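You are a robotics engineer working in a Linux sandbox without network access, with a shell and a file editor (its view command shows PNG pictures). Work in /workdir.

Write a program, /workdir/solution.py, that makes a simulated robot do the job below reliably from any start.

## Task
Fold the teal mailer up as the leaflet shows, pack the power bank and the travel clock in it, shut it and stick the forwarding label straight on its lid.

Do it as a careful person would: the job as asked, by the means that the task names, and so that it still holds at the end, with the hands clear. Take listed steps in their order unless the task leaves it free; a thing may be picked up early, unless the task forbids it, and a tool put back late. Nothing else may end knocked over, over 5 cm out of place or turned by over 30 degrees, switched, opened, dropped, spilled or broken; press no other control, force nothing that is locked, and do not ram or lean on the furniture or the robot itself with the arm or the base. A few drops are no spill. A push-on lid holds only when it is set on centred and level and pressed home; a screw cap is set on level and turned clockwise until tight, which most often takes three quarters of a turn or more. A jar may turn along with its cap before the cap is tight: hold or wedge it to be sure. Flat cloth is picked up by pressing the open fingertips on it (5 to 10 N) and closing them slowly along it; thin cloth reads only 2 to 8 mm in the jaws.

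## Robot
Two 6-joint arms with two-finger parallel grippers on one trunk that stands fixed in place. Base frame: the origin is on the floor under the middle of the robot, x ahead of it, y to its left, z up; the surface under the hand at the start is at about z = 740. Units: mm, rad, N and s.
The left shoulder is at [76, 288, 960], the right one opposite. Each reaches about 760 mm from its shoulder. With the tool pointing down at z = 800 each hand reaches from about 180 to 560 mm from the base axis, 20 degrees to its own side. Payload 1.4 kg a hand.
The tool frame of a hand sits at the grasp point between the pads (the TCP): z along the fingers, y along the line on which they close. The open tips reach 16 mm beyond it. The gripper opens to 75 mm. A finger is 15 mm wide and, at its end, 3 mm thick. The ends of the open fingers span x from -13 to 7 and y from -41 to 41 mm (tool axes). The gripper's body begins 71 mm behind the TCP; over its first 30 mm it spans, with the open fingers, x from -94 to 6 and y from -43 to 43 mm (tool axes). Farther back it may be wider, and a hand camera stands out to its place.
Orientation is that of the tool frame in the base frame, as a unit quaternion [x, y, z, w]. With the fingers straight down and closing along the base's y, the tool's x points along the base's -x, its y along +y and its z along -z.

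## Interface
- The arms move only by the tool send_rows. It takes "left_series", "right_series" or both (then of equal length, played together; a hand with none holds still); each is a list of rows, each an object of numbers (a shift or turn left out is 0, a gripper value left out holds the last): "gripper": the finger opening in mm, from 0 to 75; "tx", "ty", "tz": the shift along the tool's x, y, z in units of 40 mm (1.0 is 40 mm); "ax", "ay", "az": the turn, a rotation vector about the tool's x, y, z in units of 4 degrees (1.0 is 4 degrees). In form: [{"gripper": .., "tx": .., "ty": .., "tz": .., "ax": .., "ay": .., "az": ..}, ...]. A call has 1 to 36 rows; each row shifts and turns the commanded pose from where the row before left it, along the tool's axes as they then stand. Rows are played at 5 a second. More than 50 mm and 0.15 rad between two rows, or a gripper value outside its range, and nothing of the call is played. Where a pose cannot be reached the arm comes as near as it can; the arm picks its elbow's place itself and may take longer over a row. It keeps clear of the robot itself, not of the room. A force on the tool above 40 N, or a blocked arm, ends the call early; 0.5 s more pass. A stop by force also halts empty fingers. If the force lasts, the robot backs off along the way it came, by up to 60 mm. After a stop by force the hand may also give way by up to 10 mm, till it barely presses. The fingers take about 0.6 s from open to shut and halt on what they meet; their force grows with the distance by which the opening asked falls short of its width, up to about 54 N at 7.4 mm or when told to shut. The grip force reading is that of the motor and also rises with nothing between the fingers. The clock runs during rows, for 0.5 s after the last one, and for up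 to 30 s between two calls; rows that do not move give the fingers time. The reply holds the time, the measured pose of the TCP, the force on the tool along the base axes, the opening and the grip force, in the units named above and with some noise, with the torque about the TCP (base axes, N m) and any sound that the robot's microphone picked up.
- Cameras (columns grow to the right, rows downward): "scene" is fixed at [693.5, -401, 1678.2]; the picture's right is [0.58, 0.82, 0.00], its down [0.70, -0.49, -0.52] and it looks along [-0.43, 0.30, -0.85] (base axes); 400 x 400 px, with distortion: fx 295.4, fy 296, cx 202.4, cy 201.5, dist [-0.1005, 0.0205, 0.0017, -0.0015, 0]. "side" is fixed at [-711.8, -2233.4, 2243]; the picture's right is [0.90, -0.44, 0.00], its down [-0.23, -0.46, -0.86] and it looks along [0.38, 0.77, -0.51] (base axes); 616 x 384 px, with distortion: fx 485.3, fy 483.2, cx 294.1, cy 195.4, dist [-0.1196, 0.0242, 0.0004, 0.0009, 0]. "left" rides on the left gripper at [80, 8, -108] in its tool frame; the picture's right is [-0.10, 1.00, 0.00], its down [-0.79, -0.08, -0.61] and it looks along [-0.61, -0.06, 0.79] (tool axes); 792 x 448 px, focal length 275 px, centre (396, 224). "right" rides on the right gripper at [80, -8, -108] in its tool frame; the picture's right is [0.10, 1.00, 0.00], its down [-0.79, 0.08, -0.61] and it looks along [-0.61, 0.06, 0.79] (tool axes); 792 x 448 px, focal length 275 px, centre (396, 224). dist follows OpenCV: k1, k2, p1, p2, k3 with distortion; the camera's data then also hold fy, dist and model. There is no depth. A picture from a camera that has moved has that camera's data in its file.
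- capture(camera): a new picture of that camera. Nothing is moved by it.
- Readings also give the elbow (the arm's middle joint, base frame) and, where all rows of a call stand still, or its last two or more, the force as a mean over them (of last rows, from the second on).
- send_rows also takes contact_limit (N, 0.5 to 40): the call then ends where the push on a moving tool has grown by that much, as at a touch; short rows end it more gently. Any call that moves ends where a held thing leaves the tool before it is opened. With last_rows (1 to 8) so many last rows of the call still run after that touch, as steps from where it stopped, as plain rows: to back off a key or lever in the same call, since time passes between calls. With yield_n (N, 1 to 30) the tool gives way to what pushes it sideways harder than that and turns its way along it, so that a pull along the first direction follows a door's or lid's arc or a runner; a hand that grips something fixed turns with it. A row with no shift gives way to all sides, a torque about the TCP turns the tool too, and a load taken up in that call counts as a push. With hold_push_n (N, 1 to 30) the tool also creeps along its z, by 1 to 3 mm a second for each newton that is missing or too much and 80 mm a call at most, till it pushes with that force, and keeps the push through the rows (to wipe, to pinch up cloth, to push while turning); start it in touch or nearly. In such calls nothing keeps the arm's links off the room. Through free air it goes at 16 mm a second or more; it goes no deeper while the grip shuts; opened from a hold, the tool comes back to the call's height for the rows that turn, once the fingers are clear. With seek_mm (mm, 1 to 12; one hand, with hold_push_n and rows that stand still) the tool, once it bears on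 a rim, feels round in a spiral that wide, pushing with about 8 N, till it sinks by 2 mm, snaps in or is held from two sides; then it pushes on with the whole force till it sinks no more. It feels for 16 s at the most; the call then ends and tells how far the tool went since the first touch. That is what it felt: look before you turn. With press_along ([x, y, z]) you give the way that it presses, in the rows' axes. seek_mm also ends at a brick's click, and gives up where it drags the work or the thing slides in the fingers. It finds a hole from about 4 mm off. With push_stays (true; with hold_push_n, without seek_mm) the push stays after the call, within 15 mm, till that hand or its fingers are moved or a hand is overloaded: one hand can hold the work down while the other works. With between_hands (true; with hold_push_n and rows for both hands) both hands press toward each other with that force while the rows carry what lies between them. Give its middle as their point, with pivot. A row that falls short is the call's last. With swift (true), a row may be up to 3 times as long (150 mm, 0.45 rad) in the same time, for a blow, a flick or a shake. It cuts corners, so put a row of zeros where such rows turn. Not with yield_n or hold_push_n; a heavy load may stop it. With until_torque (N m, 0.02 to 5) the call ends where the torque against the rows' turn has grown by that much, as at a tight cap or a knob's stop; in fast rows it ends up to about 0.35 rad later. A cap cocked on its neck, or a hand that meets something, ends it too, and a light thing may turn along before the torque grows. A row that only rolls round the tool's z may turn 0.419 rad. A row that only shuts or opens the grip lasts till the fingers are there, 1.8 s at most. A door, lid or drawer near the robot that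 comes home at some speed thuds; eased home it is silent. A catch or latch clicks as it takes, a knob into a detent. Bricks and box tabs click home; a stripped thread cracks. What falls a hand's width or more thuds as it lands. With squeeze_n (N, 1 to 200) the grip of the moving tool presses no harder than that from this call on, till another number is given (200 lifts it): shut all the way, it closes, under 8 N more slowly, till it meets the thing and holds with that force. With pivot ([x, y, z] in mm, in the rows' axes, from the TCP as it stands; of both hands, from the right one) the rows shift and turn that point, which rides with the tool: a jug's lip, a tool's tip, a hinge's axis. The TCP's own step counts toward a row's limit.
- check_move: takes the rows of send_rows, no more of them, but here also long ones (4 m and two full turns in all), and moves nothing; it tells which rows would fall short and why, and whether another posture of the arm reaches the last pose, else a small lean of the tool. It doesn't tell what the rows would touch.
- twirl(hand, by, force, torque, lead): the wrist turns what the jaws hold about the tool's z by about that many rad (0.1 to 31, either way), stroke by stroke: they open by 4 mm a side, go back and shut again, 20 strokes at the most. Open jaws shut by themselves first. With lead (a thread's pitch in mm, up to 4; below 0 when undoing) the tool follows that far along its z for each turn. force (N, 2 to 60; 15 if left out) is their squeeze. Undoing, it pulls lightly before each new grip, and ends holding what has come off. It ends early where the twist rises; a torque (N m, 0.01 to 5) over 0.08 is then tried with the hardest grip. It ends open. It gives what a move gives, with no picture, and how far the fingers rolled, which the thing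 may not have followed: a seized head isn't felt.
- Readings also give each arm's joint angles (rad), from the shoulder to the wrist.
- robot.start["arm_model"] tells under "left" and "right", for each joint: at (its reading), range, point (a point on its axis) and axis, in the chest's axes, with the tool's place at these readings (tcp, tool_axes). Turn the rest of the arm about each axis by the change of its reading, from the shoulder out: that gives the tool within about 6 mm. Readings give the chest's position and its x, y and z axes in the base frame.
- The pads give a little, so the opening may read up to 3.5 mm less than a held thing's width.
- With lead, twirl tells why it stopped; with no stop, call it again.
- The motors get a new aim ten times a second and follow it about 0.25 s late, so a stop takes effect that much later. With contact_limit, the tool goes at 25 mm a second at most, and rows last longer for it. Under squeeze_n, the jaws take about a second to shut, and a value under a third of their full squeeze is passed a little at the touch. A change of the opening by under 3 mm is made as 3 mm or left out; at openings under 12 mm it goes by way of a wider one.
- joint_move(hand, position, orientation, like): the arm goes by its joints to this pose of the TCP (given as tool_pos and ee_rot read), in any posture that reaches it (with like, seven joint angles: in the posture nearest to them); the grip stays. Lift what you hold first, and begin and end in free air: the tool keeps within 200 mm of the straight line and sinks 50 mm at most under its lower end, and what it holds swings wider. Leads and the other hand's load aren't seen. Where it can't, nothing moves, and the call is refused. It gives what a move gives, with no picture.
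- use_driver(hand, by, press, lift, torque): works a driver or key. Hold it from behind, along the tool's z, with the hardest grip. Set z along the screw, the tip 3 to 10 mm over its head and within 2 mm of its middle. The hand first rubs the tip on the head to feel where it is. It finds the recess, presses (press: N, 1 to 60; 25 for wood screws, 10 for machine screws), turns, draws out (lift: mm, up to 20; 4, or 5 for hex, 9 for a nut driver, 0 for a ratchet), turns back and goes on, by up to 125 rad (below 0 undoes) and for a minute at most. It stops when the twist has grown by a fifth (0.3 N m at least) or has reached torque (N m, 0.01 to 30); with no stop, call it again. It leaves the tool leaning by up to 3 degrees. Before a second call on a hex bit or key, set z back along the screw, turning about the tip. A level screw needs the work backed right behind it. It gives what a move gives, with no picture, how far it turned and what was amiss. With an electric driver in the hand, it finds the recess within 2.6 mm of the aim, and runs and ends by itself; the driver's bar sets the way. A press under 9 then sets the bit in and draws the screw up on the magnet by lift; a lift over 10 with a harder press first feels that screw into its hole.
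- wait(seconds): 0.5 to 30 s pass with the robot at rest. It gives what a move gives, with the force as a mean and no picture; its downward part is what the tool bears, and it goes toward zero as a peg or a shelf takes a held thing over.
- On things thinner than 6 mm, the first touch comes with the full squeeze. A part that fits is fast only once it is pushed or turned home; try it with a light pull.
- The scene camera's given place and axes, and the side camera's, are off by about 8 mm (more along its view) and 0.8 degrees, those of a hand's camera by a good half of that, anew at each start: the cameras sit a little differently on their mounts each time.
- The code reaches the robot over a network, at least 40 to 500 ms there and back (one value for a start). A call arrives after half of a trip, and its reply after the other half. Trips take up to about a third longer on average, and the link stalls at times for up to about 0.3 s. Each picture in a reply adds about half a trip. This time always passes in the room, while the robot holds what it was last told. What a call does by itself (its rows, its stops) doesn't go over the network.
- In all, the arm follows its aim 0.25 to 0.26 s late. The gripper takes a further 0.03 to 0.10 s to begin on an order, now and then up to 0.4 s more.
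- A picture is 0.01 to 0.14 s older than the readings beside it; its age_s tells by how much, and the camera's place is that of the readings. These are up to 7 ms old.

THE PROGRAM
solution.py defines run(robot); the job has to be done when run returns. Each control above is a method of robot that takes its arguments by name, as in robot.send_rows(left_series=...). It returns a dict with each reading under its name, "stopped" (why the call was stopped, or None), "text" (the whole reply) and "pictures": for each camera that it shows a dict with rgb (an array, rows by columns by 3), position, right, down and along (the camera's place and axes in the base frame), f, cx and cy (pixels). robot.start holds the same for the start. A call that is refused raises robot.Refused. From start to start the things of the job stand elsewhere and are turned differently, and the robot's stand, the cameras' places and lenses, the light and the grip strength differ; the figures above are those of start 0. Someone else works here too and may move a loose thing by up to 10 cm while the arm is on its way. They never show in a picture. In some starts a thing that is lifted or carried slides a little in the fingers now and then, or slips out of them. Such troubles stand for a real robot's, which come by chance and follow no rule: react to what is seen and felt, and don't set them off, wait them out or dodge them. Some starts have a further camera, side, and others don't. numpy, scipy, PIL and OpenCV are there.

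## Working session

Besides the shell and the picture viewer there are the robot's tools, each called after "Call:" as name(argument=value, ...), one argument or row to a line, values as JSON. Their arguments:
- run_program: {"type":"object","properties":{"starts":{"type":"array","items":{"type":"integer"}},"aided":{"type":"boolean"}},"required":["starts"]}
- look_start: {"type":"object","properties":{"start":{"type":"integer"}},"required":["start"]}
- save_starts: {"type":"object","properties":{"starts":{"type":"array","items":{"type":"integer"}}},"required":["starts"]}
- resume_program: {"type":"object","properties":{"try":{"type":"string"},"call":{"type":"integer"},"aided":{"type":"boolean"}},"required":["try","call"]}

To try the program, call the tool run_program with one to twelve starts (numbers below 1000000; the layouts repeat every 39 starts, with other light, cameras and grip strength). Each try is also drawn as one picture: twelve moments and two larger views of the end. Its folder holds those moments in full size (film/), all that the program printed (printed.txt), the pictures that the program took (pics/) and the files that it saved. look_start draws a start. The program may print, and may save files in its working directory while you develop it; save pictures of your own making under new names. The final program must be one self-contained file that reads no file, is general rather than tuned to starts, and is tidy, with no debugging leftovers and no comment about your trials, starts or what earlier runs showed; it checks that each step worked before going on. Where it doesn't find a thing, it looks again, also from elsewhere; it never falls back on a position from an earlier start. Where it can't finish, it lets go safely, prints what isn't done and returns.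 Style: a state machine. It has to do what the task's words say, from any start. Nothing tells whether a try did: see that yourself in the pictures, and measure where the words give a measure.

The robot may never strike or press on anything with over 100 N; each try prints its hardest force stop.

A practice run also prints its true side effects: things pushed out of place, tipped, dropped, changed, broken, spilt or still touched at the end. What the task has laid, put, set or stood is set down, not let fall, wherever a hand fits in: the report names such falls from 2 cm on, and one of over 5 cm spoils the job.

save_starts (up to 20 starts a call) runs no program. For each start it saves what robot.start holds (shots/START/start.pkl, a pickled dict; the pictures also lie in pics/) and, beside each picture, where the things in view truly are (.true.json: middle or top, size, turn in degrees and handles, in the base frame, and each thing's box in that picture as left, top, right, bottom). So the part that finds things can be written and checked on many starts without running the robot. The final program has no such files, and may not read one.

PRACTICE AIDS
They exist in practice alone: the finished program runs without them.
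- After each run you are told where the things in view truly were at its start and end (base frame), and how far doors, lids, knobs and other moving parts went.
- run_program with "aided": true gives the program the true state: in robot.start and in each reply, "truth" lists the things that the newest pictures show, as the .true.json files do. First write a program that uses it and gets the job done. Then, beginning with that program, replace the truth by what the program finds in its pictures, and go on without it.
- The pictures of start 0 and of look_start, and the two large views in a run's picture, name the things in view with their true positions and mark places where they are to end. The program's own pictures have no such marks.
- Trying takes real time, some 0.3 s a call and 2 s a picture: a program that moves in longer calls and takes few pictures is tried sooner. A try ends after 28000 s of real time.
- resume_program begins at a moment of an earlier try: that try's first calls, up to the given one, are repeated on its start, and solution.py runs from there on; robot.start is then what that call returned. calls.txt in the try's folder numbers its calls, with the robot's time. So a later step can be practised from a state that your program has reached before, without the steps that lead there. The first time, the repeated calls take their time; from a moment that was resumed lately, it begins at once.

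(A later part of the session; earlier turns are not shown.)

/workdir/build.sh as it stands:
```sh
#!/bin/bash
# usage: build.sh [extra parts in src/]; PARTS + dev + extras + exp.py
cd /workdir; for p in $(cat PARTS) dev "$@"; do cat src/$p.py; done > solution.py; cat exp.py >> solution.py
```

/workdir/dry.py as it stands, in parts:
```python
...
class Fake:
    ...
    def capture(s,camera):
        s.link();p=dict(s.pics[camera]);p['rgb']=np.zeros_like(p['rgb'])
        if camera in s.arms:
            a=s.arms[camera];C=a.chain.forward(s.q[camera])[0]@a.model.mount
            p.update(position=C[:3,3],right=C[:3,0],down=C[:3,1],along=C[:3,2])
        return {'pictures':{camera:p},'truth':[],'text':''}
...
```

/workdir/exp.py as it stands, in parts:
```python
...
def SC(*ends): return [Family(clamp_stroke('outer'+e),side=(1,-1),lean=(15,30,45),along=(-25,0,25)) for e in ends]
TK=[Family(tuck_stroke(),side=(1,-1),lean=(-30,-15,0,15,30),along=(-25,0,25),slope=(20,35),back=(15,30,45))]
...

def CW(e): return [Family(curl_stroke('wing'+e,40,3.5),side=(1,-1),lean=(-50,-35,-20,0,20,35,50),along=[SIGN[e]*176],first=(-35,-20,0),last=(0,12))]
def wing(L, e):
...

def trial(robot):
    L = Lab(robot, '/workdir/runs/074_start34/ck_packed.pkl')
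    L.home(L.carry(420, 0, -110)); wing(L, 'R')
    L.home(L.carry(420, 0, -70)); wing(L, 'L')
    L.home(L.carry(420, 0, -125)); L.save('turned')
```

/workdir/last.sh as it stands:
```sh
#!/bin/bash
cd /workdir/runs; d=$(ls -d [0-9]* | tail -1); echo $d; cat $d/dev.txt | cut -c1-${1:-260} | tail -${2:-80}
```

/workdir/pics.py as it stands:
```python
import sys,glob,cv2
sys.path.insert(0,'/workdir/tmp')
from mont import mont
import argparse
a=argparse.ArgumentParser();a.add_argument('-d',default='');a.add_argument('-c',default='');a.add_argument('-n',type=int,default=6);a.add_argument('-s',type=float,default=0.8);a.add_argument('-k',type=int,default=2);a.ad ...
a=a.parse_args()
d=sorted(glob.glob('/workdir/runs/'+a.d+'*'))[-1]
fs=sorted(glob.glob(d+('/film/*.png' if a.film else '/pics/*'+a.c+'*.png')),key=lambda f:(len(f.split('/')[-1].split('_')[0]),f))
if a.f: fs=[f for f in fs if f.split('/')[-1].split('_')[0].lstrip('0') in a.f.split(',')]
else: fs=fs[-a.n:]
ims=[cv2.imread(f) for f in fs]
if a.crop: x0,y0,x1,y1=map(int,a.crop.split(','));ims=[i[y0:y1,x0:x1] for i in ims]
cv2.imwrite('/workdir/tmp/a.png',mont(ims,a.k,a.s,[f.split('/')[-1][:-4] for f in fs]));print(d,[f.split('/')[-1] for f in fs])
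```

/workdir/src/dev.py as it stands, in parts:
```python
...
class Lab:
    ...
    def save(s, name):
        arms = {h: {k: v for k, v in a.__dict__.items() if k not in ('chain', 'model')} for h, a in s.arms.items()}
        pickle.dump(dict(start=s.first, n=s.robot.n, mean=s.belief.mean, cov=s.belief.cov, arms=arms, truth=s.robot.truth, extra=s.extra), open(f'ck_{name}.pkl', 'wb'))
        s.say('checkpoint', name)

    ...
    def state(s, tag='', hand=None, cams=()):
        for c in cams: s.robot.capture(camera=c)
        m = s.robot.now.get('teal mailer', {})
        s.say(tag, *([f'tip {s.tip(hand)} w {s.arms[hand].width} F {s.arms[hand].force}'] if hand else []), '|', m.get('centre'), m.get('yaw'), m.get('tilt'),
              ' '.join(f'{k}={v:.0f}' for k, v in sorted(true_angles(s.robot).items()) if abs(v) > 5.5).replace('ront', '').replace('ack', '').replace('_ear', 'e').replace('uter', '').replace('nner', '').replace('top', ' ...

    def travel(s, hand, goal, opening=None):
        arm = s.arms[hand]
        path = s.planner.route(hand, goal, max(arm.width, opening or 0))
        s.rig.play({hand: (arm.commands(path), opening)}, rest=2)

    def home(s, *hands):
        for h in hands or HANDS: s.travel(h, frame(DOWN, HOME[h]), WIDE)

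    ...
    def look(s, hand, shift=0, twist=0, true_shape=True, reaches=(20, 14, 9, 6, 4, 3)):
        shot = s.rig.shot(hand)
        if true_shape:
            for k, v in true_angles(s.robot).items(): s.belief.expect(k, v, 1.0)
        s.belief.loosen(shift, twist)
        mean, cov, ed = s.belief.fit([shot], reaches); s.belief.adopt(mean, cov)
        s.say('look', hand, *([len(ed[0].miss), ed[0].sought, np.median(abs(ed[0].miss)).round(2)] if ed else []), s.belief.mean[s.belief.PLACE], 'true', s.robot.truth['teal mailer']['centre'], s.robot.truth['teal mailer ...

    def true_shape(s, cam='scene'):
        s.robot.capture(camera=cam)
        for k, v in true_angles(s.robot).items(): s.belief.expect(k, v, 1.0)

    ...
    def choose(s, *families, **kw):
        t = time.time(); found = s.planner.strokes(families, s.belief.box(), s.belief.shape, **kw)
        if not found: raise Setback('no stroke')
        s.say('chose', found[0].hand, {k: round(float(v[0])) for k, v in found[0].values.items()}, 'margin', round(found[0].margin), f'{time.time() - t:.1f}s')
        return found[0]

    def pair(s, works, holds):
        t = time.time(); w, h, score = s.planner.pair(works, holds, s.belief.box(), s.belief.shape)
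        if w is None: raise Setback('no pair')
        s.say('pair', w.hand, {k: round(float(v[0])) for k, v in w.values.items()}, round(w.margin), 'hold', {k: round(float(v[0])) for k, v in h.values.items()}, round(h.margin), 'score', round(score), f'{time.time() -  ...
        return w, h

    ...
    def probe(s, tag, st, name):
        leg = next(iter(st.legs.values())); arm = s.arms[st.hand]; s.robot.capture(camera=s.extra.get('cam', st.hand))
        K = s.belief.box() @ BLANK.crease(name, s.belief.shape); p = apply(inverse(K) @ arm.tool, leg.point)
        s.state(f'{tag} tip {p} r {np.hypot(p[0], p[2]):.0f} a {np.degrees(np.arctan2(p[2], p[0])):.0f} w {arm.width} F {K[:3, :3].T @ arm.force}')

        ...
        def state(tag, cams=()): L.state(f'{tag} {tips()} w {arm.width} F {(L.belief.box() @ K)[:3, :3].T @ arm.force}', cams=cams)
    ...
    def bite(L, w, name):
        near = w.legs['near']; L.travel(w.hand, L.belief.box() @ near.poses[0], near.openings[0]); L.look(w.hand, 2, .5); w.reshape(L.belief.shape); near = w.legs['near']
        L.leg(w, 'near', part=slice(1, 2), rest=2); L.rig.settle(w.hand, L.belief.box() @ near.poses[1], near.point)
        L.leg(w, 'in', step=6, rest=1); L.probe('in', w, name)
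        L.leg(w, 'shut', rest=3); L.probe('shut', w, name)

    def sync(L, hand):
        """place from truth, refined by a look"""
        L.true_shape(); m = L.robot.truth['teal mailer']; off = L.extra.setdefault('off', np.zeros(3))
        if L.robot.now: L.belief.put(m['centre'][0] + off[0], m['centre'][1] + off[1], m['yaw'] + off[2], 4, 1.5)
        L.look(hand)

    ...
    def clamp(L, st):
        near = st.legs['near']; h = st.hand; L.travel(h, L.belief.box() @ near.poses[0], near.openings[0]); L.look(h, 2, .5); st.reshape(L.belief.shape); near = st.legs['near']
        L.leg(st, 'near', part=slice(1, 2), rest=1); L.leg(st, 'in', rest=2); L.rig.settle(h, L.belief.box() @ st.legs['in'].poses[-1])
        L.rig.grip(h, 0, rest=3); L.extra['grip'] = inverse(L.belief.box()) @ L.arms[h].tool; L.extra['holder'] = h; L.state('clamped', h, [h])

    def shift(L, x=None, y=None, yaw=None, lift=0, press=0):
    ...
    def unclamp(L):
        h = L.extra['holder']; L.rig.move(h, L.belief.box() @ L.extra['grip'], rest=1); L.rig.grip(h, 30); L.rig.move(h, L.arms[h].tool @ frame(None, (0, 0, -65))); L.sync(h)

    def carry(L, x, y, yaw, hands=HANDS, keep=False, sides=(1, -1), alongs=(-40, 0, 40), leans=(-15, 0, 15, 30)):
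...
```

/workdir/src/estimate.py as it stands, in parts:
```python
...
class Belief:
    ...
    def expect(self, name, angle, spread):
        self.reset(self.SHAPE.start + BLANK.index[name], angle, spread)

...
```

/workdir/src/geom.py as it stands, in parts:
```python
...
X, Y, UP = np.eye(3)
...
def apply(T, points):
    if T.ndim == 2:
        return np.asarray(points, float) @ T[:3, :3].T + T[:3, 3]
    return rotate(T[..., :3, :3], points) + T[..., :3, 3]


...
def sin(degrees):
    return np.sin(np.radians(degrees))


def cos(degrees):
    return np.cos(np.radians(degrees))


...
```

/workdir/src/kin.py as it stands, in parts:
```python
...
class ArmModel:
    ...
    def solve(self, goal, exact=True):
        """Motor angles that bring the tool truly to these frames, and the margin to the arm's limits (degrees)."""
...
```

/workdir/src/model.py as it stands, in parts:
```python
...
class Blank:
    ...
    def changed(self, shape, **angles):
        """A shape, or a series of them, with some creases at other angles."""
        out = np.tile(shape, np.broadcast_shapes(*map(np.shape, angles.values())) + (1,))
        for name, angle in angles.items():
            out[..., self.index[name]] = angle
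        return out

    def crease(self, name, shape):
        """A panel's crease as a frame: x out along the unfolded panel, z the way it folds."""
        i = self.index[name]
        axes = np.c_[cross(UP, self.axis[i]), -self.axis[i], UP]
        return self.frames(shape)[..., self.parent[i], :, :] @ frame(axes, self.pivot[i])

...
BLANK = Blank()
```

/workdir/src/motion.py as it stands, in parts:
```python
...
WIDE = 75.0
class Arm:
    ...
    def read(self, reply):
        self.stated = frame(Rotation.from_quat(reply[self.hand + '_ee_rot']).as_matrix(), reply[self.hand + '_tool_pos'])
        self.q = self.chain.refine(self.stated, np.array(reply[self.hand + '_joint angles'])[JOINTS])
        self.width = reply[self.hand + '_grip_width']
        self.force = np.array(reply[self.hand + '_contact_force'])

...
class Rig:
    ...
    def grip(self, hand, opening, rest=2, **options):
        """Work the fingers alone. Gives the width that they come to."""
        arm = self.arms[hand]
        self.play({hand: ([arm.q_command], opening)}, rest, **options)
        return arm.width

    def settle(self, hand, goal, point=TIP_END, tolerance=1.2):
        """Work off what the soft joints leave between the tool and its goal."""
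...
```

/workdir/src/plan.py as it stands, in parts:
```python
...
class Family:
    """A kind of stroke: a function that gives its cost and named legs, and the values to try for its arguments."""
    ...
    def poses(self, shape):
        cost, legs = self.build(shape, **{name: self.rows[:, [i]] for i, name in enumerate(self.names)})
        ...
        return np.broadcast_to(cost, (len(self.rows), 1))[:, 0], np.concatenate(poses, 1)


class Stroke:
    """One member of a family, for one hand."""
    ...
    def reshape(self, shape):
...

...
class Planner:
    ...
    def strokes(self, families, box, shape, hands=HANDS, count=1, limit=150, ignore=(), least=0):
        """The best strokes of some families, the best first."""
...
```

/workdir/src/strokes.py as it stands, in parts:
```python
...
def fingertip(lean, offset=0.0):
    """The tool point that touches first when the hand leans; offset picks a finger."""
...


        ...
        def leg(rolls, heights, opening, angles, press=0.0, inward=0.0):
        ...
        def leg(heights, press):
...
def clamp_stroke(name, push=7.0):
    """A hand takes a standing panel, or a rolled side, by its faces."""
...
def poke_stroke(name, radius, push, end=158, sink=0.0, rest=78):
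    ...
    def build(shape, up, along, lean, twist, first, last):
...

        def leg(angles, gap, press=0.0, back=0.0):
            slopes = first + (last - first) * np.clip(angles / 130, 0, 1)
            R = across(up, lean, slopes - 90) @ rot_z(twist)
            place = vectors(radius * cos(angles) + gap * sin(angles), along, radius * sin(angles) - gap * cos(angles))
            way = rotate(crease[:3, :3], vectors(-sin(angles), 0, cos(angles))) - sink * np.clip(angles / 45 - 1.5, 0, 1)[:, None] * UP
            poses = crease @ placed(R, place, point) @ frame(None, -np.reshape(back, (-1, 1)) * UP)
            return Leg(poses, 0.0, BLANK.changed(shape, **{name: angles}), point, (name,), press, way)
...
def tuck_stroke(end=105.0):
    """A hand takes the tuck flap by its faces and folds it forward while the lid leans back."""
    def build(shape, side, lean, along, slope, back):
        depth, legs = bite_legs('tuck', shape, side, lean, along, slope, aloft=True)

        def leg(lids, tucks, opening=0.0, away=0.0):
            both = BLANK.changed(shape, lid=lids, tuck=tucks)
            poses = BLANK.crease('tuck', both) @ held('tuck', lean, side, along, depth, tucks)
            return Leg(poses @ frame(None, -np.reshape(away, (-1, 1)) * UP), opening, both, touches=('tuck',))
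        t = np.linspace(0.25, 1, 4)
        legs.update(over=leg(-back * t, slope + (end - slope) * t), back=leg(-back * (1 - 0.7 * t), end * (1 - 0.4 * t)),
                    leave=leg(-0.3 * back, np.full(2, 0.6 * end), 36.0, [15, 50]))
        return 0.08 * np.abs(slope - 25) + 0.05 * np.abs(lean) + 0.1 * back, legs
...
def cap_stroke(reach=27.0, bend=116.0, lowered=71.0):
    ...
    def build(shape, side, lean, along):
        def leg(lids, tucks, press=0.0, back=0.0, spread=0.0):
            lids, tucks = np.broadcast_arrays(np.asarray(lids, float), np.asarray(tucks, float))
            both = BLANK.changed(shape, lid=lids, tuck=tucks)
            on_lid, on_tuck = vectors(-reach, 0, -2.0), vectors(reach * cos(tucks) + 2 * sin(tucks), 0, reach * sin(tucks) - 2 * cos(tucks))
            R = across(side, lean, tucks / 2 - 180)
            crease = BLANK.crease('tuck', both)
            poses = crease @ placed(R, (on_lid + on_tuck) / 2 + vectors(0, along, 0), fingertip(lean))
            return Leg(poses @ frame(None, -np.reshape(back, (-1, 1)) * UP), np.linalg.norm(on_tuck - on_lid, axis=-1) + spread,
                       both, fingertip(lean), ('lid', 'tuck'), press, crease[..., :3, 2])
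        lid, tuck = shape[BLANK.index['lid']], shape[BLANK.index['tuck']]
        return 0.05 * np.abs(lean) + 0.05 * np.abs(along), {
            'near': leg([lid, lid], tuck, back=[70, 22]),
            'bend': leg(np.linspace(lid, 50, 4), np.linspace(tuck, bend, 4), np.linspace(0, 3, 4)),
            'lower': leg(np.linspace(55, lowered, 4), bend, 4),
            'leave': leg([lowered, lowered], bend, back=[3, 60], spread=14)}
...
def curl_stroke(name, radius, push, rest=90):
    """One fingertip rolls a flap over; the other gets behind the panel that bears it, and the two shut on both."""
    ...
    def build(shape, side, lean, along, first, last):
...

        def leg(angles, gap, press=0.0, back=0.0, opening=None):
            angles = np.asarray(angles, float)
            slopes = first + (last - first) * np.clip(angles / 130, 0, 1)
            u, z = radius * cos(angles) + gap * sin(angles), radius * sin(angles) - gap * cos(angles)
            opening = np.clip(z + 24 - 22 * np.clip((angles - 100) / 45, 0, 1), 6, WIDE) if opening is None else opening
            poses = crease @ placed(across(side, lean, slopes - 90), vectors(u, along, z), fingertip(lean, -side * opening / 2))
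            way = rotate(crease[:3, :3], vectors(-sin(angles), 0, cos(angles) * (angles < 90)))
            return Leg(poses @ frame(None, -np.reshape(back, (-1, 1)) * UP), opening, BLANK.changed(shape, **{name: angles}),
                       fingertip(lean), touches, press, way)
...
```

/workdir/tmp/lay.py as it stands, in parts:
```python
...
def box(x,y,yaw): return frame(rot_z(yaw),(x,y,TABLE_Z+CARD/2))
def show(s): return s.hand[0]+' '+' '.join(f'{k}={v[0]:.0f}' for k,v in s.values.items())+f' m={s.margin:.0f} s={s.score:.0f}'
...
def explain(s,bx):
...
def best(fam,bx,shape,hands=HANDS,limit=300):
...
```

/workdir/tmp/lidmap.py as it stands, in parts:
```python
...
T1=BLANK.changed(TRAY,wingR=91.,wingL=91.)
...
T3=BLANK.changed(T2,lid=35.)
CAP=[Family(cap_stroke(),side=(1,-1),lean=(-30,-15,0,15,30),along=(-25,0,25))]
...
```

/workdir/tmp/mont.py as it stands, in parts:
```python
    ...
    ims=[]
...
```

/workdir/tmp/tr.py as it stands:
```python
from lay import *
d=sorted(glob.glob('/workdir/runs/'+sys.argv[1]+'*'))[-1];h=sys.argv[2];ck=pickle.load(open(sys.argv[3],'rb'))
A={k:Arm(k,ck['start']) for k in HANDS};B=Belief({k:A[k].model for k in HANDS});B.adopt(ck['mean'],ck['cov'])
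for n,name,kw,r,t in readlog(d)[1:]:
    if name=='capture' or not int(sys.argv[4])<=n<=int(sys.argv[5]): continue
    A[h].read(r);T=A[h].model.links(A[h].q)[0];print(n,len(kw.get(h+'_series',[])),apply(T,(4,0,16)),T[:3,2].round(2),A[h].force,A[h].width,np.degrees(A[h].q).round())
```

View /workdir/tmp/a.png

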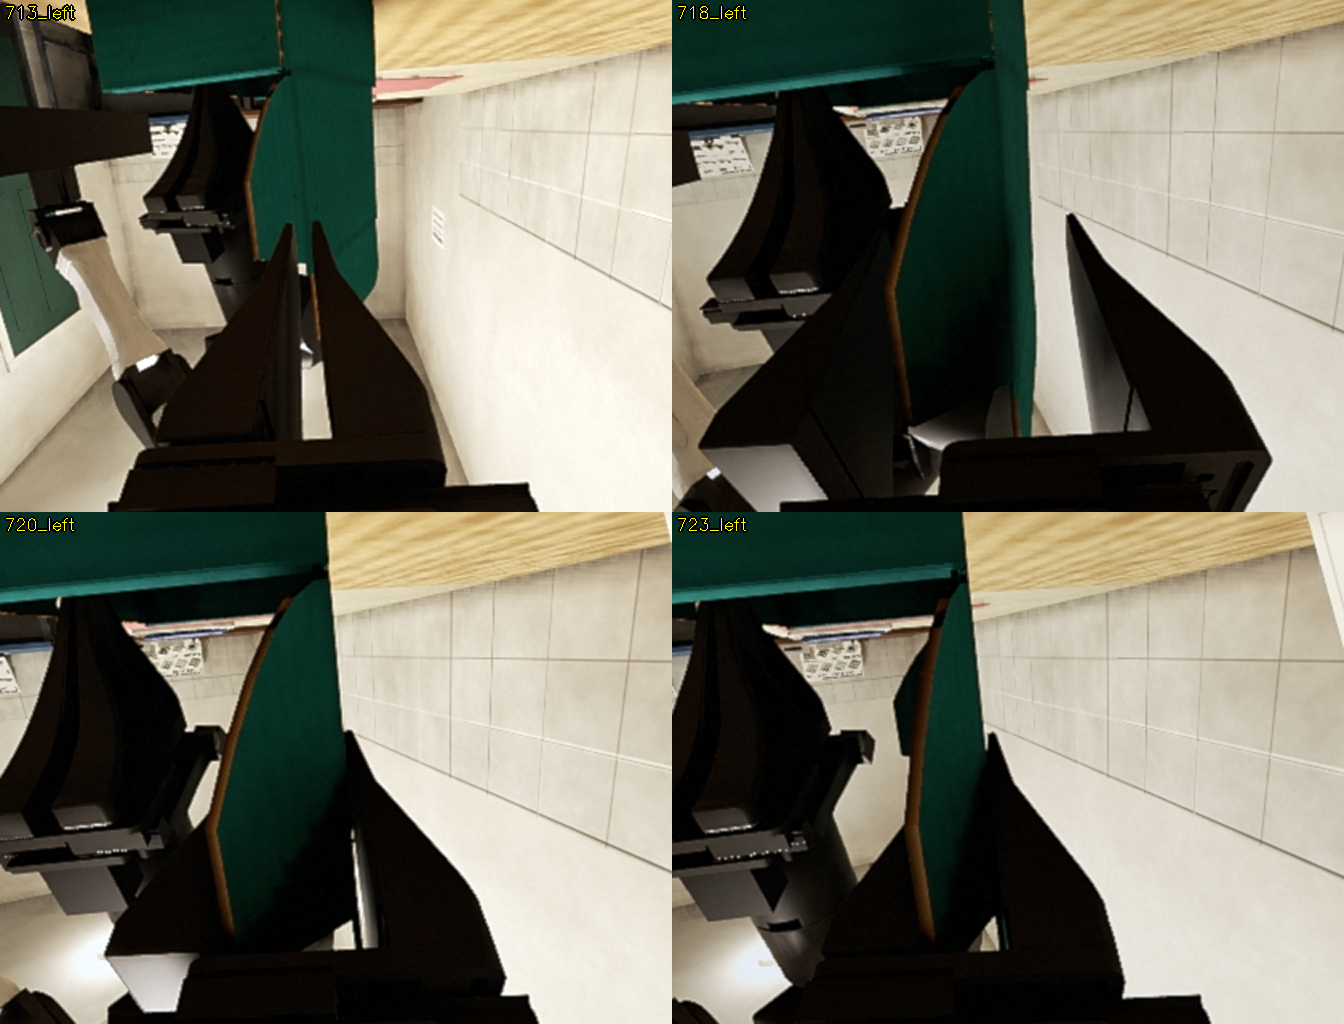

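```bash
cd /workdir
python3 - <<'E'
s=open('src/strokes.py').read()
s=s.replace("""            opening = np.clip(z + 24 - 22 * np.clip((angles - 100) / 45, 0, 1), 6, WIDE) if opening is None else opening
""","""            opening = np.interp(angles, [95, 140, 180], [radius + 22, radius * sin(140) + 6, 0]) + 4 * (angles > 165)
""").replace("def leg(angles, gap, press=0.0, back=0.0, opening=None):","def leg(angles, gap, press=0.0, back=0.0):")
open('src/strokes.py','w').write(s)
s=open('exp.py').read()
s=s.replace("curl_stroke('wing'+e,40,3.5)","curl_stroke('wing'+e,33,4)")
i=s.index('def trial(')
s=s[:i]+'''def tuck(L):
    w, h = L.pair(TK, SC('R', 'L')); L.clamp(h); L.shift(press=6); L.bite(w, 'tuck')
    L.leg(w, 'over', step=8, rest=2); L.probe('over', w, 'tuck'); L.state(cams=['scene']); L.leg(w, 'back', step=8, rest=2); L.probe('back', w, 'tuck')
    L.rig.grip(w.hand, 36); L.leg(w, 'leave'); L.true_shape(); L.look(w.hand, 2, .5); L.state('tucked'); L.home(w.hand); L.unclamp(); L.home(h.hand); L.state('free'); L.save('tuck')

def trial(robot):
    L = Lab(robot, '/workdir/runs/076_start34/ck_wingL.pkl')
    wing(L, 'L')
    L.home(L.carry(420, 0, -55)); tuck(L)
'''
open('exp.py','w').write(s)
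E
./build.sh; python3 dry.py 34
```

```text
662 pair left {'side': 1, 'lean': -20, 'along': -176, 'first': 0, 'last': 0} 14 hold {'side': -1, 'lean': -15, 'along': 40} 8 score 5 0.8s
711 pair left {'side': 1, 'lean': 30, 'along': 25, 'slope': 20, 'back': 30} 20 hold {'side': -1, 'lean': 45, 'along': -25} 4 score -2 0.8s
dry done, clock 127
```

Call:
resume_program(
  try="076_start34",
  call=662,
  aided=true,
)

```text
start 34: the program ran to its end; ended at 1474 s after 90 calls; force stops 0; side effects: none; picture: runs/077_start34/film.png
truly, at the start (base frame, mm): teal mailer middle [417.0, -26.0, 741.0], turned -120.0 degrees; power bank middle [588.0, -297.0, 748.0], turned -177.0 degrees; teal mailer inside top [420.0, -28.0, 743.0], turned -120.0 degrees; travel clock middle [507.0, -442.0, 749.0], turned -10.0 degrees; forwarding label middle [557.0, 295.0, 815.0], turned -127.0 degrees; teal mailer right inner wall middle [323.0, -190.0, 741.0], turned to 0.0 degrees (shut 90.0, open 0.0); teal mailer right wall top middle [340.0, -161.0, 741.0], turned to -0.0 degrees (shut 90.0, open 0.0); teal mailer right outer wall middle [357.0, -130.0, 741.0], turned to -0.0 degrees (shut 90.0, open 0.0); teal mailer right front ear middle [287.0, -78.0, 741.0], turned to -0.0 degrees (shut 90.0, open 0.0); teal mailer front wall middle [341.0, 17.0, 741.0], turned to 0.0 degrees (shut 90.0, open 0.0); teal mailer right back ear middle [437.0, -165.0, 741.0], turned to -0.0 degrees (shut 90.0, open 0.0); teal mailer left front ear middle [396.0, 112.0, 741.0], turned to -0.0 degrees (shut 90.0, open 0.0); teal mailer left outer wall middle [477.0, 78.0, 741.0], turned to -0.0 degrees (shut 90.0, open 0.0); teal mailer back wall middle [493.0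, -70.0, 741.0], turned to -0.0 degrees (shut 90.0, open 0.0); teal mailer right lid wing middle [519.0, -200.0, 741.0], turned to 0.0 degrees (shut 90.0, open 0.0); teal mailer left wall top middle [494.0, 108.0, 741.0], turned to -0.0 degrees (shut 90.0, open 0.0)
truly, at the end (base frame, mm): teal mailer middle [449.0, 30.0, 741.0], turned -39.0 degrees; power bank middle [423.0, 52.0, 751.0], turned 140.0 degrees; teal mailer inside top [451.0, 33.0, 743.0], turned -39.0 degrees; travel clock middle [475.0, 15.0, 752.0], turned 140.0 degrees; forwarding label middle [557.0, 295.0, 815.0], turned -127.0 degrees; teal mailer left lid wing middle [411.0, 105.0, 860.0], turned to 90.1 degrees (shut 90.0, open 0.0); teal mailer left wall top middle [383.0, 84.0, 805.0], turned to 84.0 degrees (shut 90.0, open 0.0); teal mailer left outer wall middle [380.0, 86.0, 773.0], turned to 89.6 degrees (shut 90.0, open 0.0); teal mailer left inner wall middle [386.0, 82.0, 774.0], turned to 95.3 degrees (shut 90.0, open 0.0); teal mailer tuck flap middle [486.0, 75.0, 942.0], turned to -1.2 degrees (shut 90.0, open 0.0); teal mailer lid middle [485.0, 74.0, 859.0], turned to -0.2 degrees (shut 90.0, open 0.0); teal mailer back wall middle [485.0, 74.0, 773.0], turned to 89.7 degrees (shut 90.0, open 0.0); teal mailer front wall middle [413.0, -13.0, 773.0], turned to 91.2 degrees (shut 90.0, open 0.0); label feeder middle [596.0, 266.0, 777.0], turned -127.0 degrees; teal mailer right front ear middle [495.0, -48.0, 771.0], turned to 89.5 degrees (shut 90.0, open 0.0); teal mailer right wall top middle [515.0, -24.0, 804.0], turned to 92.5 degrees (shut 90.0, open 0.0)
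truly, parts that move: teal mailer right inner wall turns from 90 (shut) to 0 (open) degrees: 0 at the start, 0 to 86.9 on the way, 86.9 at the end; teal mailer right wall top turns from 90 (shut) to 0 (open) degrees: -0 at the start, -0 to 93.6 on the way, 92.5 at the end; teal mailer right outer wall turns from 90 (shut) to 0 (open) degrees: -0 at the start, -0 to 89.6 on the way, 89.6 at the end; teal mailer right front ear turns from 90 (shut) to 0 (open) degrees: -0 at the start, -0 to 89.5 on the way, 89.5 at the end; teal mailer front wall turns from 90 (shut) to 0 (open) degrees: 0 at the start, 0 to 91.2 on the way, 91.2 at the end; teal mailer right back ear turns from 90 (shut) to 0 (open) degrees: -0 at the start, -0 to 89.5 on the way, 89.5 at the end; teal mailer left front ear turns from 90 (shut) to 0 (open) degrees: -0 at the start, -0 to -0 on the way, -0 at the end; teal mailer left outer wall turns from 90 (shut) to 0 (open) degrees: -0 at the start, -0 to 90 on the way, 89.6 at the end
```

```bash
cd /workdir; ./last.sh 240 60 | grep -v -e look -e clamped -e shifted | sed 's/ i[LR]=[0-9]*//g; s/ o[LR]=[0-9]*//g; s/ t[LR]=[0-9]*//g; s/ [fb]e[LR]=[0-9]*//g'
```

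```text
077_start34
662 pair left {'side': 1, 'lean': -20, 'along': -176, 'first': 0, 'last': 0} 14 hold {'side': -1, 'lean': -15, 'along': 40} 8 score 5 0.8s
679 over tip [ -12.9 -174.6   21.8] r 25 a 121 w 47.0 F [ 4.2 -2.2  2.9] | [430.0, -2.0, 741.0] -72.0 0 f=91 wingL=107 wingR=92
681 over tip [ -24.9 -174.2   12.5] r 28 a 153 w 23.4 F [ 4.5 -1.5  2. ] | [430.0, -2.0, 741.0] -72.0 0 b=90 f=91 wingL=140
683 shut tip [ -29.9 -172.2    2.7] r 30 a 175 w 9.1 F [ 2.9 -2.1  5.7] | [430.0, -2.0, 741.0] -72.0 0 b=90 f=91 wingL=168
685 back tip [   1.6 -172.8    6.5] r 7 a 76 w 55.4 F [-1.7  3.  -3.3] | [430.0, -2.0, 741.0] -72.0 0 b=90 f=91 wingL=91 wingR=92
687 curled | [430.0, -2.0, 741.0] -72.0 0 b=90 f=91 wingL=91 wingR=92
694 free | [430.0, -3.0, 741.0] -72.0 0 f=91 wingL=91 wingR=92
694 checkpoint wingL
694 carry left {'side': array([-1.]), 'lean': array([15.]), 'along': array([-40.])} 13.75
714 pair left {'side': 1, 'lean': 30, 'along': 25, 'slope': 20, 'back': 30} 20 hold {'side': -1, 'lean': 45, 'along': -25} 4 score -2 0.8s
734 in tip [29.  20.9 15.6] r 33 a 28 w 54.1 F [ 2.9 -1.1  0.9] | [449.0, 30.0, 741.0] -39.0 0 b=90 f=91 wingL=90 wingR=92
736 shut tip [29.8 21.1 15. ] r 33 a 27 w 0.0 F [-0.9 -3.9 -0.8] | [449.0, 30.0, 741.0] -39.0 0 b=90 f=91 wingL=90 wingR=92
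738 over tip [ -8.4  20.5 -19.9] r 22 a -113 w 0.0 F [ 2.4 -0.4 -0.3] | [449.0, 30.0, 741.0] -39.0 0 b=90 f=91 wingL=90 wingR=92
739  | [449.0, 30.0, 741.0] -39.0 0 b=90 f=91 wingL=90 wingR=92
741 back tip [16.8 23.6 11.5] r 20 a 35 w 0.0 F [-3.4  0.3  0. ] | [449.0, 30.0, 741.0] -39.0 0 f=91 wingL=90 wingR=92
745 tucked | [449.0, 30.0, 741.0] -39.0 0 f=91 wingL=90 wingR=92
752 free | [449.0, 30.0, 741.0] -39.0 0 b=90 f=91 wingL=90
752 checkpoint tuck
```

```bash
cd /workdir; ./last.sh 200 60 | sed 's/ i[LR]=[0-9]*//g; s/ o[LR]=[0-9]*//g; s/ t[LR]=[0-9]*//g; s/ [fb]e[LR]=[0-9]*//g' | sed -n 15,28p; python3 pics.py -d 077 --film -n 12 -s 0.5 -k 4
```

```text
694 checkpoint wingL
694 carry left {'side': array([-1.]), 'lean': array([15.]), 'along': array([-40.])} 13.75
696 look left 209 296 0.33 [427.7  -3.3 741.4   0.    0.  -71.5] true [430.0, -3.0, 741.0] -72.0
703 clamped tip [-38.5 -53.5  36.6] w 2.4 F [ 3.1 -1.  -0.3] | [432.0, -2.0, 743.0] -71.0 1 b=90 f=91 wingL=91
708 shifted tip [-38.1 -50.9  36.2] w 2.4 F [ 3.5 -1.6 -0.3] | [427.0, 4.0, 742.0] -54.0 1 b=90 f=91 wingL=91
713 look left 180 283 0.31 [424.3   3.3 741.4  -0.   -0.  -53.5] true [426.0, 4.0, 741.0] -54.0
714 pair left {'side': 1, 'lean': 30, 'along': 25, 'slope': 20, 'back': 30} 20 hold {'side': -1, 'lean': 45, 'along': -25} 4 score -2 0.8s
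716 look right 324 411 0.41 [423.4   5.6 741.4   0.    0.  -54. ] true [426.0, 4.0, 741.0] -54.0
723 clamped tip [ 80.  -55.    0.6] w 0.0 F [-1.6 -1.1  4.7] | [449.0, 30.0, 741.0] -39.0 0 b=90 f=91 wingR=92
726 shifted tip [ 80.2 -55.    0.2] w 0.0 F [-0.2 -0.1 10. ] | [449.0, 30.0, 741.0] -39.0 0 b=90 f=91 wingR=92
728 look left 11 169 0.85 [423.3   5.8 741.4  -0.    0.  -53.9] true [449.0, 30.0, 741.0] -39.0
734 in tip [29.  20.9 15.6] r 33 a 28 w 54.1 F [ 2.9 -1.1  0.9] | [449.0, 30.0, 741.0] -39.0 0 b=90 f=91 wingL=90 wingR=92
736 shut tip [29.8 21.1 15. ] r 33 a 27 w 0.0 F [-0.9 -3.9 -0.8] | [449.0, 30.0, 741.0] -39.0 0 b=90 f=91 wingL=90 wingR=92
738 over tip [ -8.4  20.5 -19.9] r 22 a -113 w 0.0 F [ 2.4 -0.4 -0.3] | [449.0, 30.0, 741.0] -39.0 0 b=90 f=91 wingL=90 wingR=92
/workdir/runs/077_start34 ['00_1092s.png', '01_1154s.png', '02_1215s.png', '03_1280s.png', '04_1320s.png', '05_1360s.png', '06_1397s.png', '07_1426s.png', '08_1448s.png', '09_1456s.png', '10_1468s.png', '11_1474s.png']
```

View /workdir/tmp/a.png

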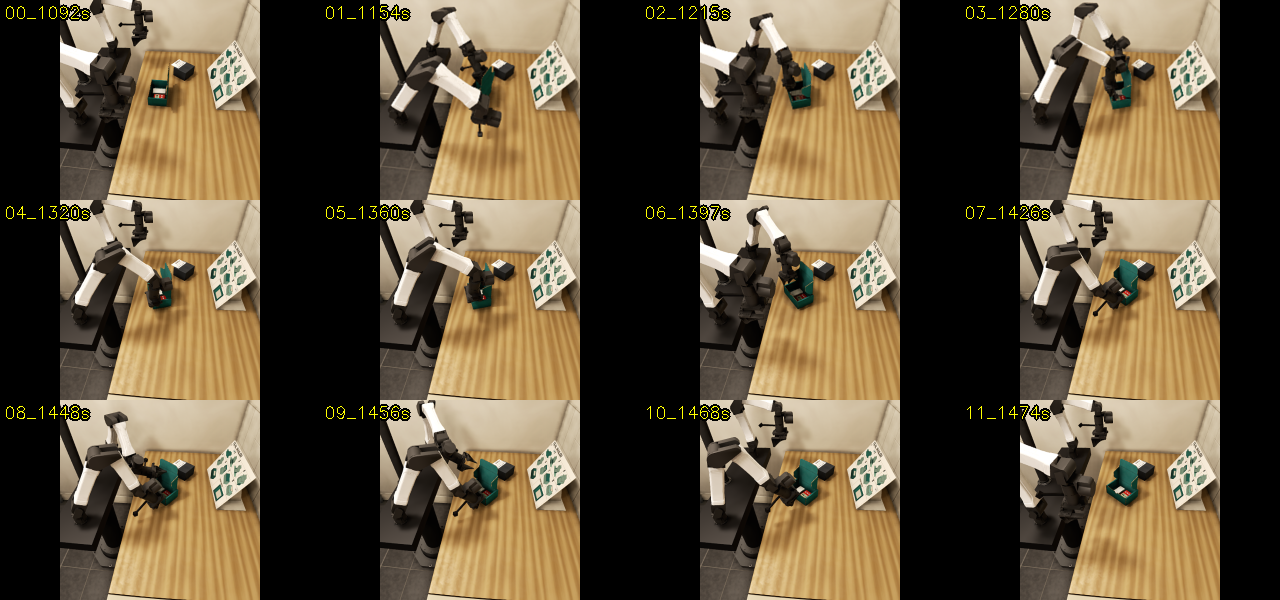

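```bash
cd /workdir/tmp; python3 tr.py 077 right ../runs/077_start34/ck_tuck.pkl 714 726; cat > c2.py <<'E'
from lidmap import *
f=Family(clamp_stroke('outerR'),side=[-1],lean=[45],along=[-25]);bx=box(423.4,5.6,-54)
s=Stroke(f,0,'right',T1);explain(s,bx)
for n,l in s.legs.items(): print(n,apply(bx@l.poses,(4,0,16)),np.degrees(A['right'].model.solve(bx@l.poses)[0]))
print(np.degrees(A['right'].chain.limits))
E
python3 c2.py
```

```text
714 0 [ 224.4 -331.4  943.6] [ 0. -0. -1.] [2.6 0.7 0.3] 75.0 [ -8. -11. 119.  72.  90. -12.]
715 17 [ 412.8 -111.3  826.7] [ 0.6  0.4 -0.7] [-0.5 -0.3  2.8] 30.1 [ 25.  12. 134. -10.  80. -11.]
717 3 [ 427.  -101.7  805.8] [ 0.5  0.5 -0.7] [-3.5 -1.4  1.6] 30.1 [ 24.  19. 131. -14.  78.  -9.]
718 5 [468.6 -71.1 799.9] [ 0.6  0.5 -0.7] [-3.2 -3.5  8.1] 30.1 [ 25.  28. 124. -21.  78.  -8.]
719 3 [467.8 -71.3 799. ] [ 0.6  0.5 -0.7] [-2.1 -3.3 12. ] 30.1 [ 25.  28. 124. -21.  78.  -8.]
720 3 [468.5 -73.7 797.9] [ 0.6  0.5 -0.7] [-2.4 -2.4 14.4] 30.1 [ 25.  28. 124. -21.  78.  -8.]
721 3 [466.6 -71.3 796.9] [ 0.6  0.5 -0.7] [-4.  -5.4 20.5] 30.1 [ 26.  28. 124. -21.  78.  -8.]
722 4 [423.1 -93.8 739. ] [ 0.5  0.4 -0.8] [-1.6 -1.1  4.7] 0.0 [ 26.  33. 127. -17.  79.  -8.]
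724 3 [423.2 -92.5 740. ] [ 0.5  0.4 -0.8] [ 3.7  0.8 -0.8] 0.0 [ 26.  32. 127. -17.  79.  -8.]
725 5 [423.3 -94.6 738.4] [ 0.5  0.4 -0.8] [-0.2 -0.1 10. ] 0.0 [ 26.  33. 127. -17.  79.  -8.]
  near: spare 40@0 q[ 26.  12. 135. -11.  83.  -7.] card 21@1 front tip room 84@1 tip body 101
  in: spare 49@0 q[ 28.  29. 126. -19.  84.  -6.] card 8@0 front fin room 55@0 tip body 141
  press: spare 49@0 q[ 28.  29. 126. -19.  84.  -6.] card 8@0 front fin room 55@0 tip body 141
near [[ 413.  -106.8  829.9]
 [ 429.   -95.2  810.1]] [[ 26.4  11.9 135.2 -11.7  83.1  -6.7]
 [ 27.   18.8 132.  -15.5  83.5  -6.2]]
in [[453.  -77.7 780.4]] [[ 27.8  28.8 126.  -19.5  84.   -5.7]]
press [[453.  -77.7 780.4]] [[ 27.8  28.8 126.  -19.5  84.   -5.7]]
[[-148.  173.]
 [ -88.  118.]
 [   2.  175.]
 [ -88.   88.]
 [   2.  178.]
 [-118.  118.]]
```

```bash
cd /workdir
python3 - <<'E'
s=open('src/strokes.py').read()
s=s.replace("""        def leg(lids, tucks, opening=0.0, away=0.0):""","""        def leg(lids, tucks, opening=0.0, away=0.0, press=0.0):""")
s=s.replace("opening, both, touches=('tuck',))","opening, both, touches=('tuck',), press=press)")
s=s.replace("legs.update(over=leg(-back * t, slope + (end - slope) * t), back=leg(-back * (1 - 0.7 * t), end * (1 - 0.4 * t)),","legs.update(over=leg(-back * t, slope + (end - slope) * t, press=3),\n                    back=leg(-back * (1 - 0.7 * t), end * (1 - 0.4 * t), press=3 * (1 - t)),")
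open('src/strokes.py','w').write(s)
E
cd tmp; cat > c3.py <<'E'
from lidmap import *
yaws=range(-180,180,15)
def one(f,bx,sh):
    r=P.strokes(f,bx,sh);return f'{r[0].hand[0]}{r[0].margin:3.0f}' if r else '   .'
for name,f,sh in (('tuck',TK,T1),('t130',[Family(tuck_stroke(130),side=(1,-1),lean=(-30,-15,0,15,30),along=(-25,0,25),slope=(20,35),back=(15,30,45,60))],T1),('cap',CAP,T3)):
  print(name.ljust(5),' '.join(f'{y:4d}' for y in yaws))
  for x in (300,360,420,480): print(f'{x:5d}',' '.join(one(f,box(x,0,y),sh) for y in yaws),flush=True)
E
python3 c3.py
```

```text
tuck  -180 -165 -150 -135 -120 -105  -90  -75  -60  -45  -30  -15    0   15   30   45   60   75   90  105  120  135  150  165
  300 l 21 l 14 l 14 l 15 l 15 l 14 l 18 r 14 r 14 r 14 r 15 r 15 r 22 r 16 r 16 r 17 r 22 r 11    . l 11 l 21 l 16 l 14 l 18
  360 l 22 l 16 l 16 l 17 l 17 l 15 l 23 r 16 r 16 r 17 r 17 r 15 r 22 r 14 r 13 r 13 r 19    .    .    . l 18 l 13 l 13 l 14
  420 l 22 l 13 l 16 l 16 l 16 l 26 l 23 l 17 r 18 r 14 r 16 r 13 r 22 r 15 r 20 r 23 r 10    .    .    . l 10 l 24 l 19 l 15
  480 l 15 l 17 l 15 l 15 l 14 l 14 l 16 r 14 r 14 r 15 r 15 r 17 r 15 r 18 r 19 r 11    .    .    .    .    . l 11 l 19 l 17
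t130  -180 -165 -150 -135 -120 -105  -90  -75  -60  -45  -30  -15    0   15   30   45   60   75   90  105  120  135  150  165
  300 l 16 l 17 l 16 l 16 l 16 l 16 l 14 r 16 r 17 r 16 r 16 r 16 r 16 r 16 r 15 r 15 r 14 r  2    . l  2 l 14 l 15 l 15 l 23
  360 l 14 l 14 l 16 l 15 l 16 l 15 l 15 r 15 r 16 r 15 r 16 r 14 r 14 r 16 r 15 r 21 r 11    .    .    . l 11 l 20 l 15 l 20
  420 l 16 l 19 l 16 l 14 l 15 l 15 l 16 r 17 r 14 r 14 r 15 r 16 r 20 r 14 r 15 r 17 r  1    .    .    . l  1 l 17 l 14 l 14
  480 l 20 l 21 l 22 l 16 l 16 l 16 l 16 r 23 r 16 r 16 r 16 r 17 r 20 r 14 r 14 r 11    .    .    .    .    . l 11 l 14 l 14
cap   -180 -165 -150 -135 -120 -105  -90  -75  -60  -45  -30  -15    0   15   30   45   60   75   90  105  120  135  150  165
  300 l  1    . r  1 r 19 r 15 l  4    . r  4 l 14 l 18 l  1    . r  1 r 17 r 24 r 21 r 15 r 19    . l 19 l 15 l 21 l 25 l 17
  360 l  2 r  2 r 20 r 22 r 24 r 20 l  1 l 20 l 23 l 22 l 20 l  2 r  1 r 20 r 23 r 22 r 22 r  3    . l  3 l 23 l 22 l 24 l 20
  420 l  1 r  4 r 23 r 23 r 23 r  8    . l  8 l 22 l 22 l 23 l  4 r  0 r 22 r 22 r 23 r 14    .    .    . l 15 l 23 l 23 l 22
  480    .    . r 20 r 22 r 10    .    .    . l 10 l 21 l 21    .    . r 16 r 21 r 19    .    .    .    .    . l 19 l 22 l 17
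```

```bash
cd /workdir/tmp; cat > c4.py <<'E'
from lidmap import *
yaws=range(-180,1,15)
def one(f,bx,sh):
    r=P.strokes(f,bx,sh);return f'{r[0].hand[0]}{r[0].margin:3.0f}' if r else '   .'
for name,f,sh in (('cap0',CAP,BLANK.changed(T1,tuck=62.)),):
  print(name.ljust(5),' '.join(f'{y:4d}' for y in yaws))
  for x in (300,360,420,480): print(f'{x:5d}',' '.join(one(f,box(x,0,y),sh) for y in yaws),flush=True)
s=best(CAP[0],box(400,0,-50),BLANK.changed(T1,tuck=62.));print(show(s));explain(s,box(400,0,-50))
E
python3 c4.py
```

```text
cap0  -180 -165 -150 -135 -120 -105  -90  -75  -60  -45  -30  -15    0
  300    .    . r  1    .    .    .    .    .    .    . l  1    .    .
  360    . r  2 r 20 r 16    .    .    .    .    . l 16 l 20 l  2    .
  420    . r  4 r 20 r  3    .    .    .    .    . l  3 l 20 l  4    .
  480    .    . r 20    .    .    .    .    .    .    . l 20    .    .
l side=1 lean=30 along=25 m=-6 s=-9
  near: spare -6@0 q[  6.  56.  49.  94.  28. -37.] card 53@1 wingL tip room 168@1 fin body 223
  bend: spare 18@0 q[ 14.  50.  67.  67.  26. -21.] card 38@3 wingL fin room 110@3 cam body 98
  lower: spare 43@3 q[ 62.  30. 113.   8. 129.  -9.] card 25@3 front tip room 63@3 cam body 51
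  leave: spare 40@1 q[ 68.  22. 114.  20. 132.  -2.] card 21@0 front tip room 60@1 cam body 48
```

```bash
cd /workdir; python3 - <<'E'
s=open('src/strokes.py').read()
s=s.replace("both, fingertip(lean), ('lid', 'tuck'), press, crease[..., :3, 2])","both, fingertip(lean), ('lid', 'tuck'), press, crease[..., :3, 2] - 1.3 * cos(lids)[..., None] * UP)")
s=s.replace("'bend': leg(np.linspace(lid, 50, 4), np.linspace(tuck, bend, 4), np.linspace(0, 3, 4)),","'bend': leg(np.linspace(lid, 50, 6), np.linspace(tuck, bend, 6), np.array([0, 2, 3, 3, 3, 3])),")
s=s.replace("'lower': leg(np.linspace(55, lowered, 4), bend, 4),","'lower': leg(np.linspace(55, lowered, 4), bend, 3),")
open('src/strokes.py','w').write(s)
s=open('exp.py').read()
i=s.index('def tuck(')
s=s[:i]+'''def tuck(L):
    w = L.choose(*TK); L.bite(w, 'tuck')
    L.leg(w, 'over', step=8, rest=2); L.probe('over', w, 'tuck'); L.state(cams=['scene']); L.leg(w, 'back', step=8, rest=2); L.probe('back', w, 'tuck')
    L.rig.grip(w.hand, 36); L.leg(w, 'leave'); L.belief.expect('tuck', 60, 3); L.sync(w.hand); L.state('tucked'); L.home(w.hand); L.state('free'); L.save('tuck')

def cap(L):
    w = L.choose(*CAP); near = w.legs['near']; L.travel(w.hand, L.belief.box() @ near.poses[0], near.openings[0]); L.look(w.hand, 2, .5); w.reshape(L.belief.shape); near = w.legs['near']
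    L.leg(w, 'near', part=slice(1, 2), rest=1); L.rig.settle(w.hand, L.belief.box() @ near.poses[1], near.point)
    L.extra['cam'] = 'scene'
    for name, n in (('bend', 6), ('lower', 4)):
        for i in range(0, n, 2): L.leg(w, name, part=slice(i, i + 2), step=6, rest=1); L.probe(name, w, 'lid'); L.robot.capture(camera=w.hand)
    L.save('capped'); L.leg(w, 'leave', step=6); L.probe('left', w, 'lid'); L.robot.capture(camera=w.hand)

def trial(robot):
    L = Lab(robot, '/workdir/runs/077_start34/ck_wingL.pkl')
    L.home(L.carry(420, 0, -148, leans=(0, 15, 30))); tuck(L); cap(L)
'''
open('exp.py','w').write(s)
E
./build.sh; python3 dry.py 34; grep carry tmp/dry/dev.txt
```

```text
714 chose left {'side': 1, 'lean': 0, 'along': -25, 'slope': 20, 'back': 30} margin 18 0.0s
734 chose right {'side': -1, 'lean': 30, 'along': 0} margin 18 0.0s
dry done, clock 92
694 carry right {'side': array([1.]), 'lean': array([15.]), 'along': array([-40.])} 6.1608716070338545
```

Call:
resume_program(
  try="077_start34",
  call=694,
  aided=true,
)

```text
start 34: the program ran to its end; ended at 1449 s after 38 calls; force stops 0; side effects: none; picture: runs/078_start34/film.png
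truly, at the start (base frame, mm): teal mailer middle [417.0, -26.0, 741.0], turned -120.0 degrees; power bank middle [588.0, -297.0, 748.0], turned -177.0 degrees; teal mailer inside top [420.0, -28.0, 743.0], turned -120.0 degrees; travel clock middle [507.0, -442.0, 749.0], turned -10.0 degrees; forwarding label middle [557.0, 295.0, 815.0], turned -127.0 degrees; teal mailer right inner wall middle [323.0, -190.0, 741.0], turned to 0.0 degrees (shut 90.0, open 0.0); teal mailer right wall top middle [340.0, -161.0, 741.0], turned to -0.0 degrees (shut 90.0, open 0.0); teal mailer right outer wall middle [357.0, -130.0, 741.0], turned to -0.0 degrees (shut 90.0, open 0.0); teal mailer right front ear middle [287.0, -78.0, 741.0], turned to -0.0 degrees (shut 90.0, open 0.0); teal mailer front wall middle [341.0, 17.0, 741.0], turned to 0.0 degrees (shut 90.0, open 0.0); teal mailer right back ear middle [437.0, -165.0, 741.0], turned to -0.0 degrees (shut 90.0, open 0.0); teal mailer left front ear middle [396.0, 112.0, 741.0], turned to -0.0 degrees (shut 90.0, open 0.0); teal mailer left outer wall middle [477.0, 78.0, 741.0], turned to -0.0 degrees (shut 90.0, open 0.0); teal mailer back wall middle [493.0, -70.0, 741.0], turned to -0.0 degrees (shut 90.0, open 0.0); teal mailer right lid wing middle [519.0, -200.0, 741.0], turned to 0.0 degrees (shut 90.0, open 0.0); teal mailer left wall top middle [494.0, 108.0, 741.0], turned to -0.0 degrees (shut 90.0, open 0.0)
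truly, at the end (base frame, mm): teal mailer middle [426.0, -7.0, 741.0], turned -145.0 degrees; power bank middle [454.0, 11.0, 751.0], turned 35.0 degrees; teal mailer inside top [428.0, -10.0, 743.0], turned -145.0 degrees; travel clock middle [405.0, -29.0, 752.0], turned 35.0 degrees; forwarding label middle [557.0, 295.0, 815.0], turned -127.0 degrees; teal mailer right lid wing middle [380.0, -83.0, 861.0], turned to 81.2 degrees (shut 90.0, open 0.0); teal mailer right wall top middle [355.0, -56.0, 804.0], turned to 92.5 degrees (shut 90.0, open 0.0); teal mailer right outer wall middle [353.0, -57.0, 773.0], turned to 89.6 degrees (shut 90.0, open 0.0); teal mailer tuck flap middle [462.0, -59.0, 942.0], turned to -1.3 degrees (shut 90.0, open 0.0); teal mailer right inner wall middle [359.0, -53.0, 773.0], turned to 86.8 degrees (shut 90.0, open 0.0); teal mailer lid middle [460.0, -56.0, 859.0], turned to -1.4 degrees (shut 90.0, open 0.0); teal mailer front wall middle [393.0, 39.0, 773.0], turned to 90.4 degrees (shut 90.0, open 0.0); teal mailer back wall middle [458.0, -54.0, 773.0], turned to 89.0 degrees (shut 90.0, open 0.0); teal mailer left front ear middle [478.0, 67.0, 771.0], turned to 89.5 degrees (shut 90.0, open 0.0); label feeder middle [596.0, 266.0, 777.0], turned -127.0 degrees; teal mailer left wall top middle [496.0, 42.0, 805.0], turned to 83.9 degrees (shut 90.0, open 0.0)
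truly, parts that move: teal mailer right inner wall turns from 90 (shut) to 0 (open) degrees: 0 at the start, 0 to 86.8 on the way, 86.8 at the end; teal mailer right wall top turns from 90 (shut) to 0 (open) degrees: -0 at the start, -0 to 92.9 on the way, 92.5 at the end; teal mailer right outer wall turns from 90 (shut) to 0 (open) degrees: -0 at the start, -0 to 89.6 on the way, 89.6 at the end; teal mailer right front ear turns from 90 (shut) to 0 (open) degrees: -0 at the start, -0 to 89.5 on the way, 89.5 at the end; teal mailer front wall turns from 90 (shut) to 0 (open) degrees: 0 at the start, 0 to 91.2 on the way, 90.4 at the end; teal mailer right back ear turns from 90 (shut) to 0 (open) degrees: -0 at the start, -0 to 89.5 on the way, 89.5 at the end; teal mailer left front ear turns from 90 (shut) to 0 (open) degrees: -0 at the start, -0 to 89.5 on the way, 89.5 at the end; teal mailer left outer wall turns from 90 (shut) to 0 (open) degrees: -0 at the start, -0 to 89.6 on the way, 89.6 at the end
```

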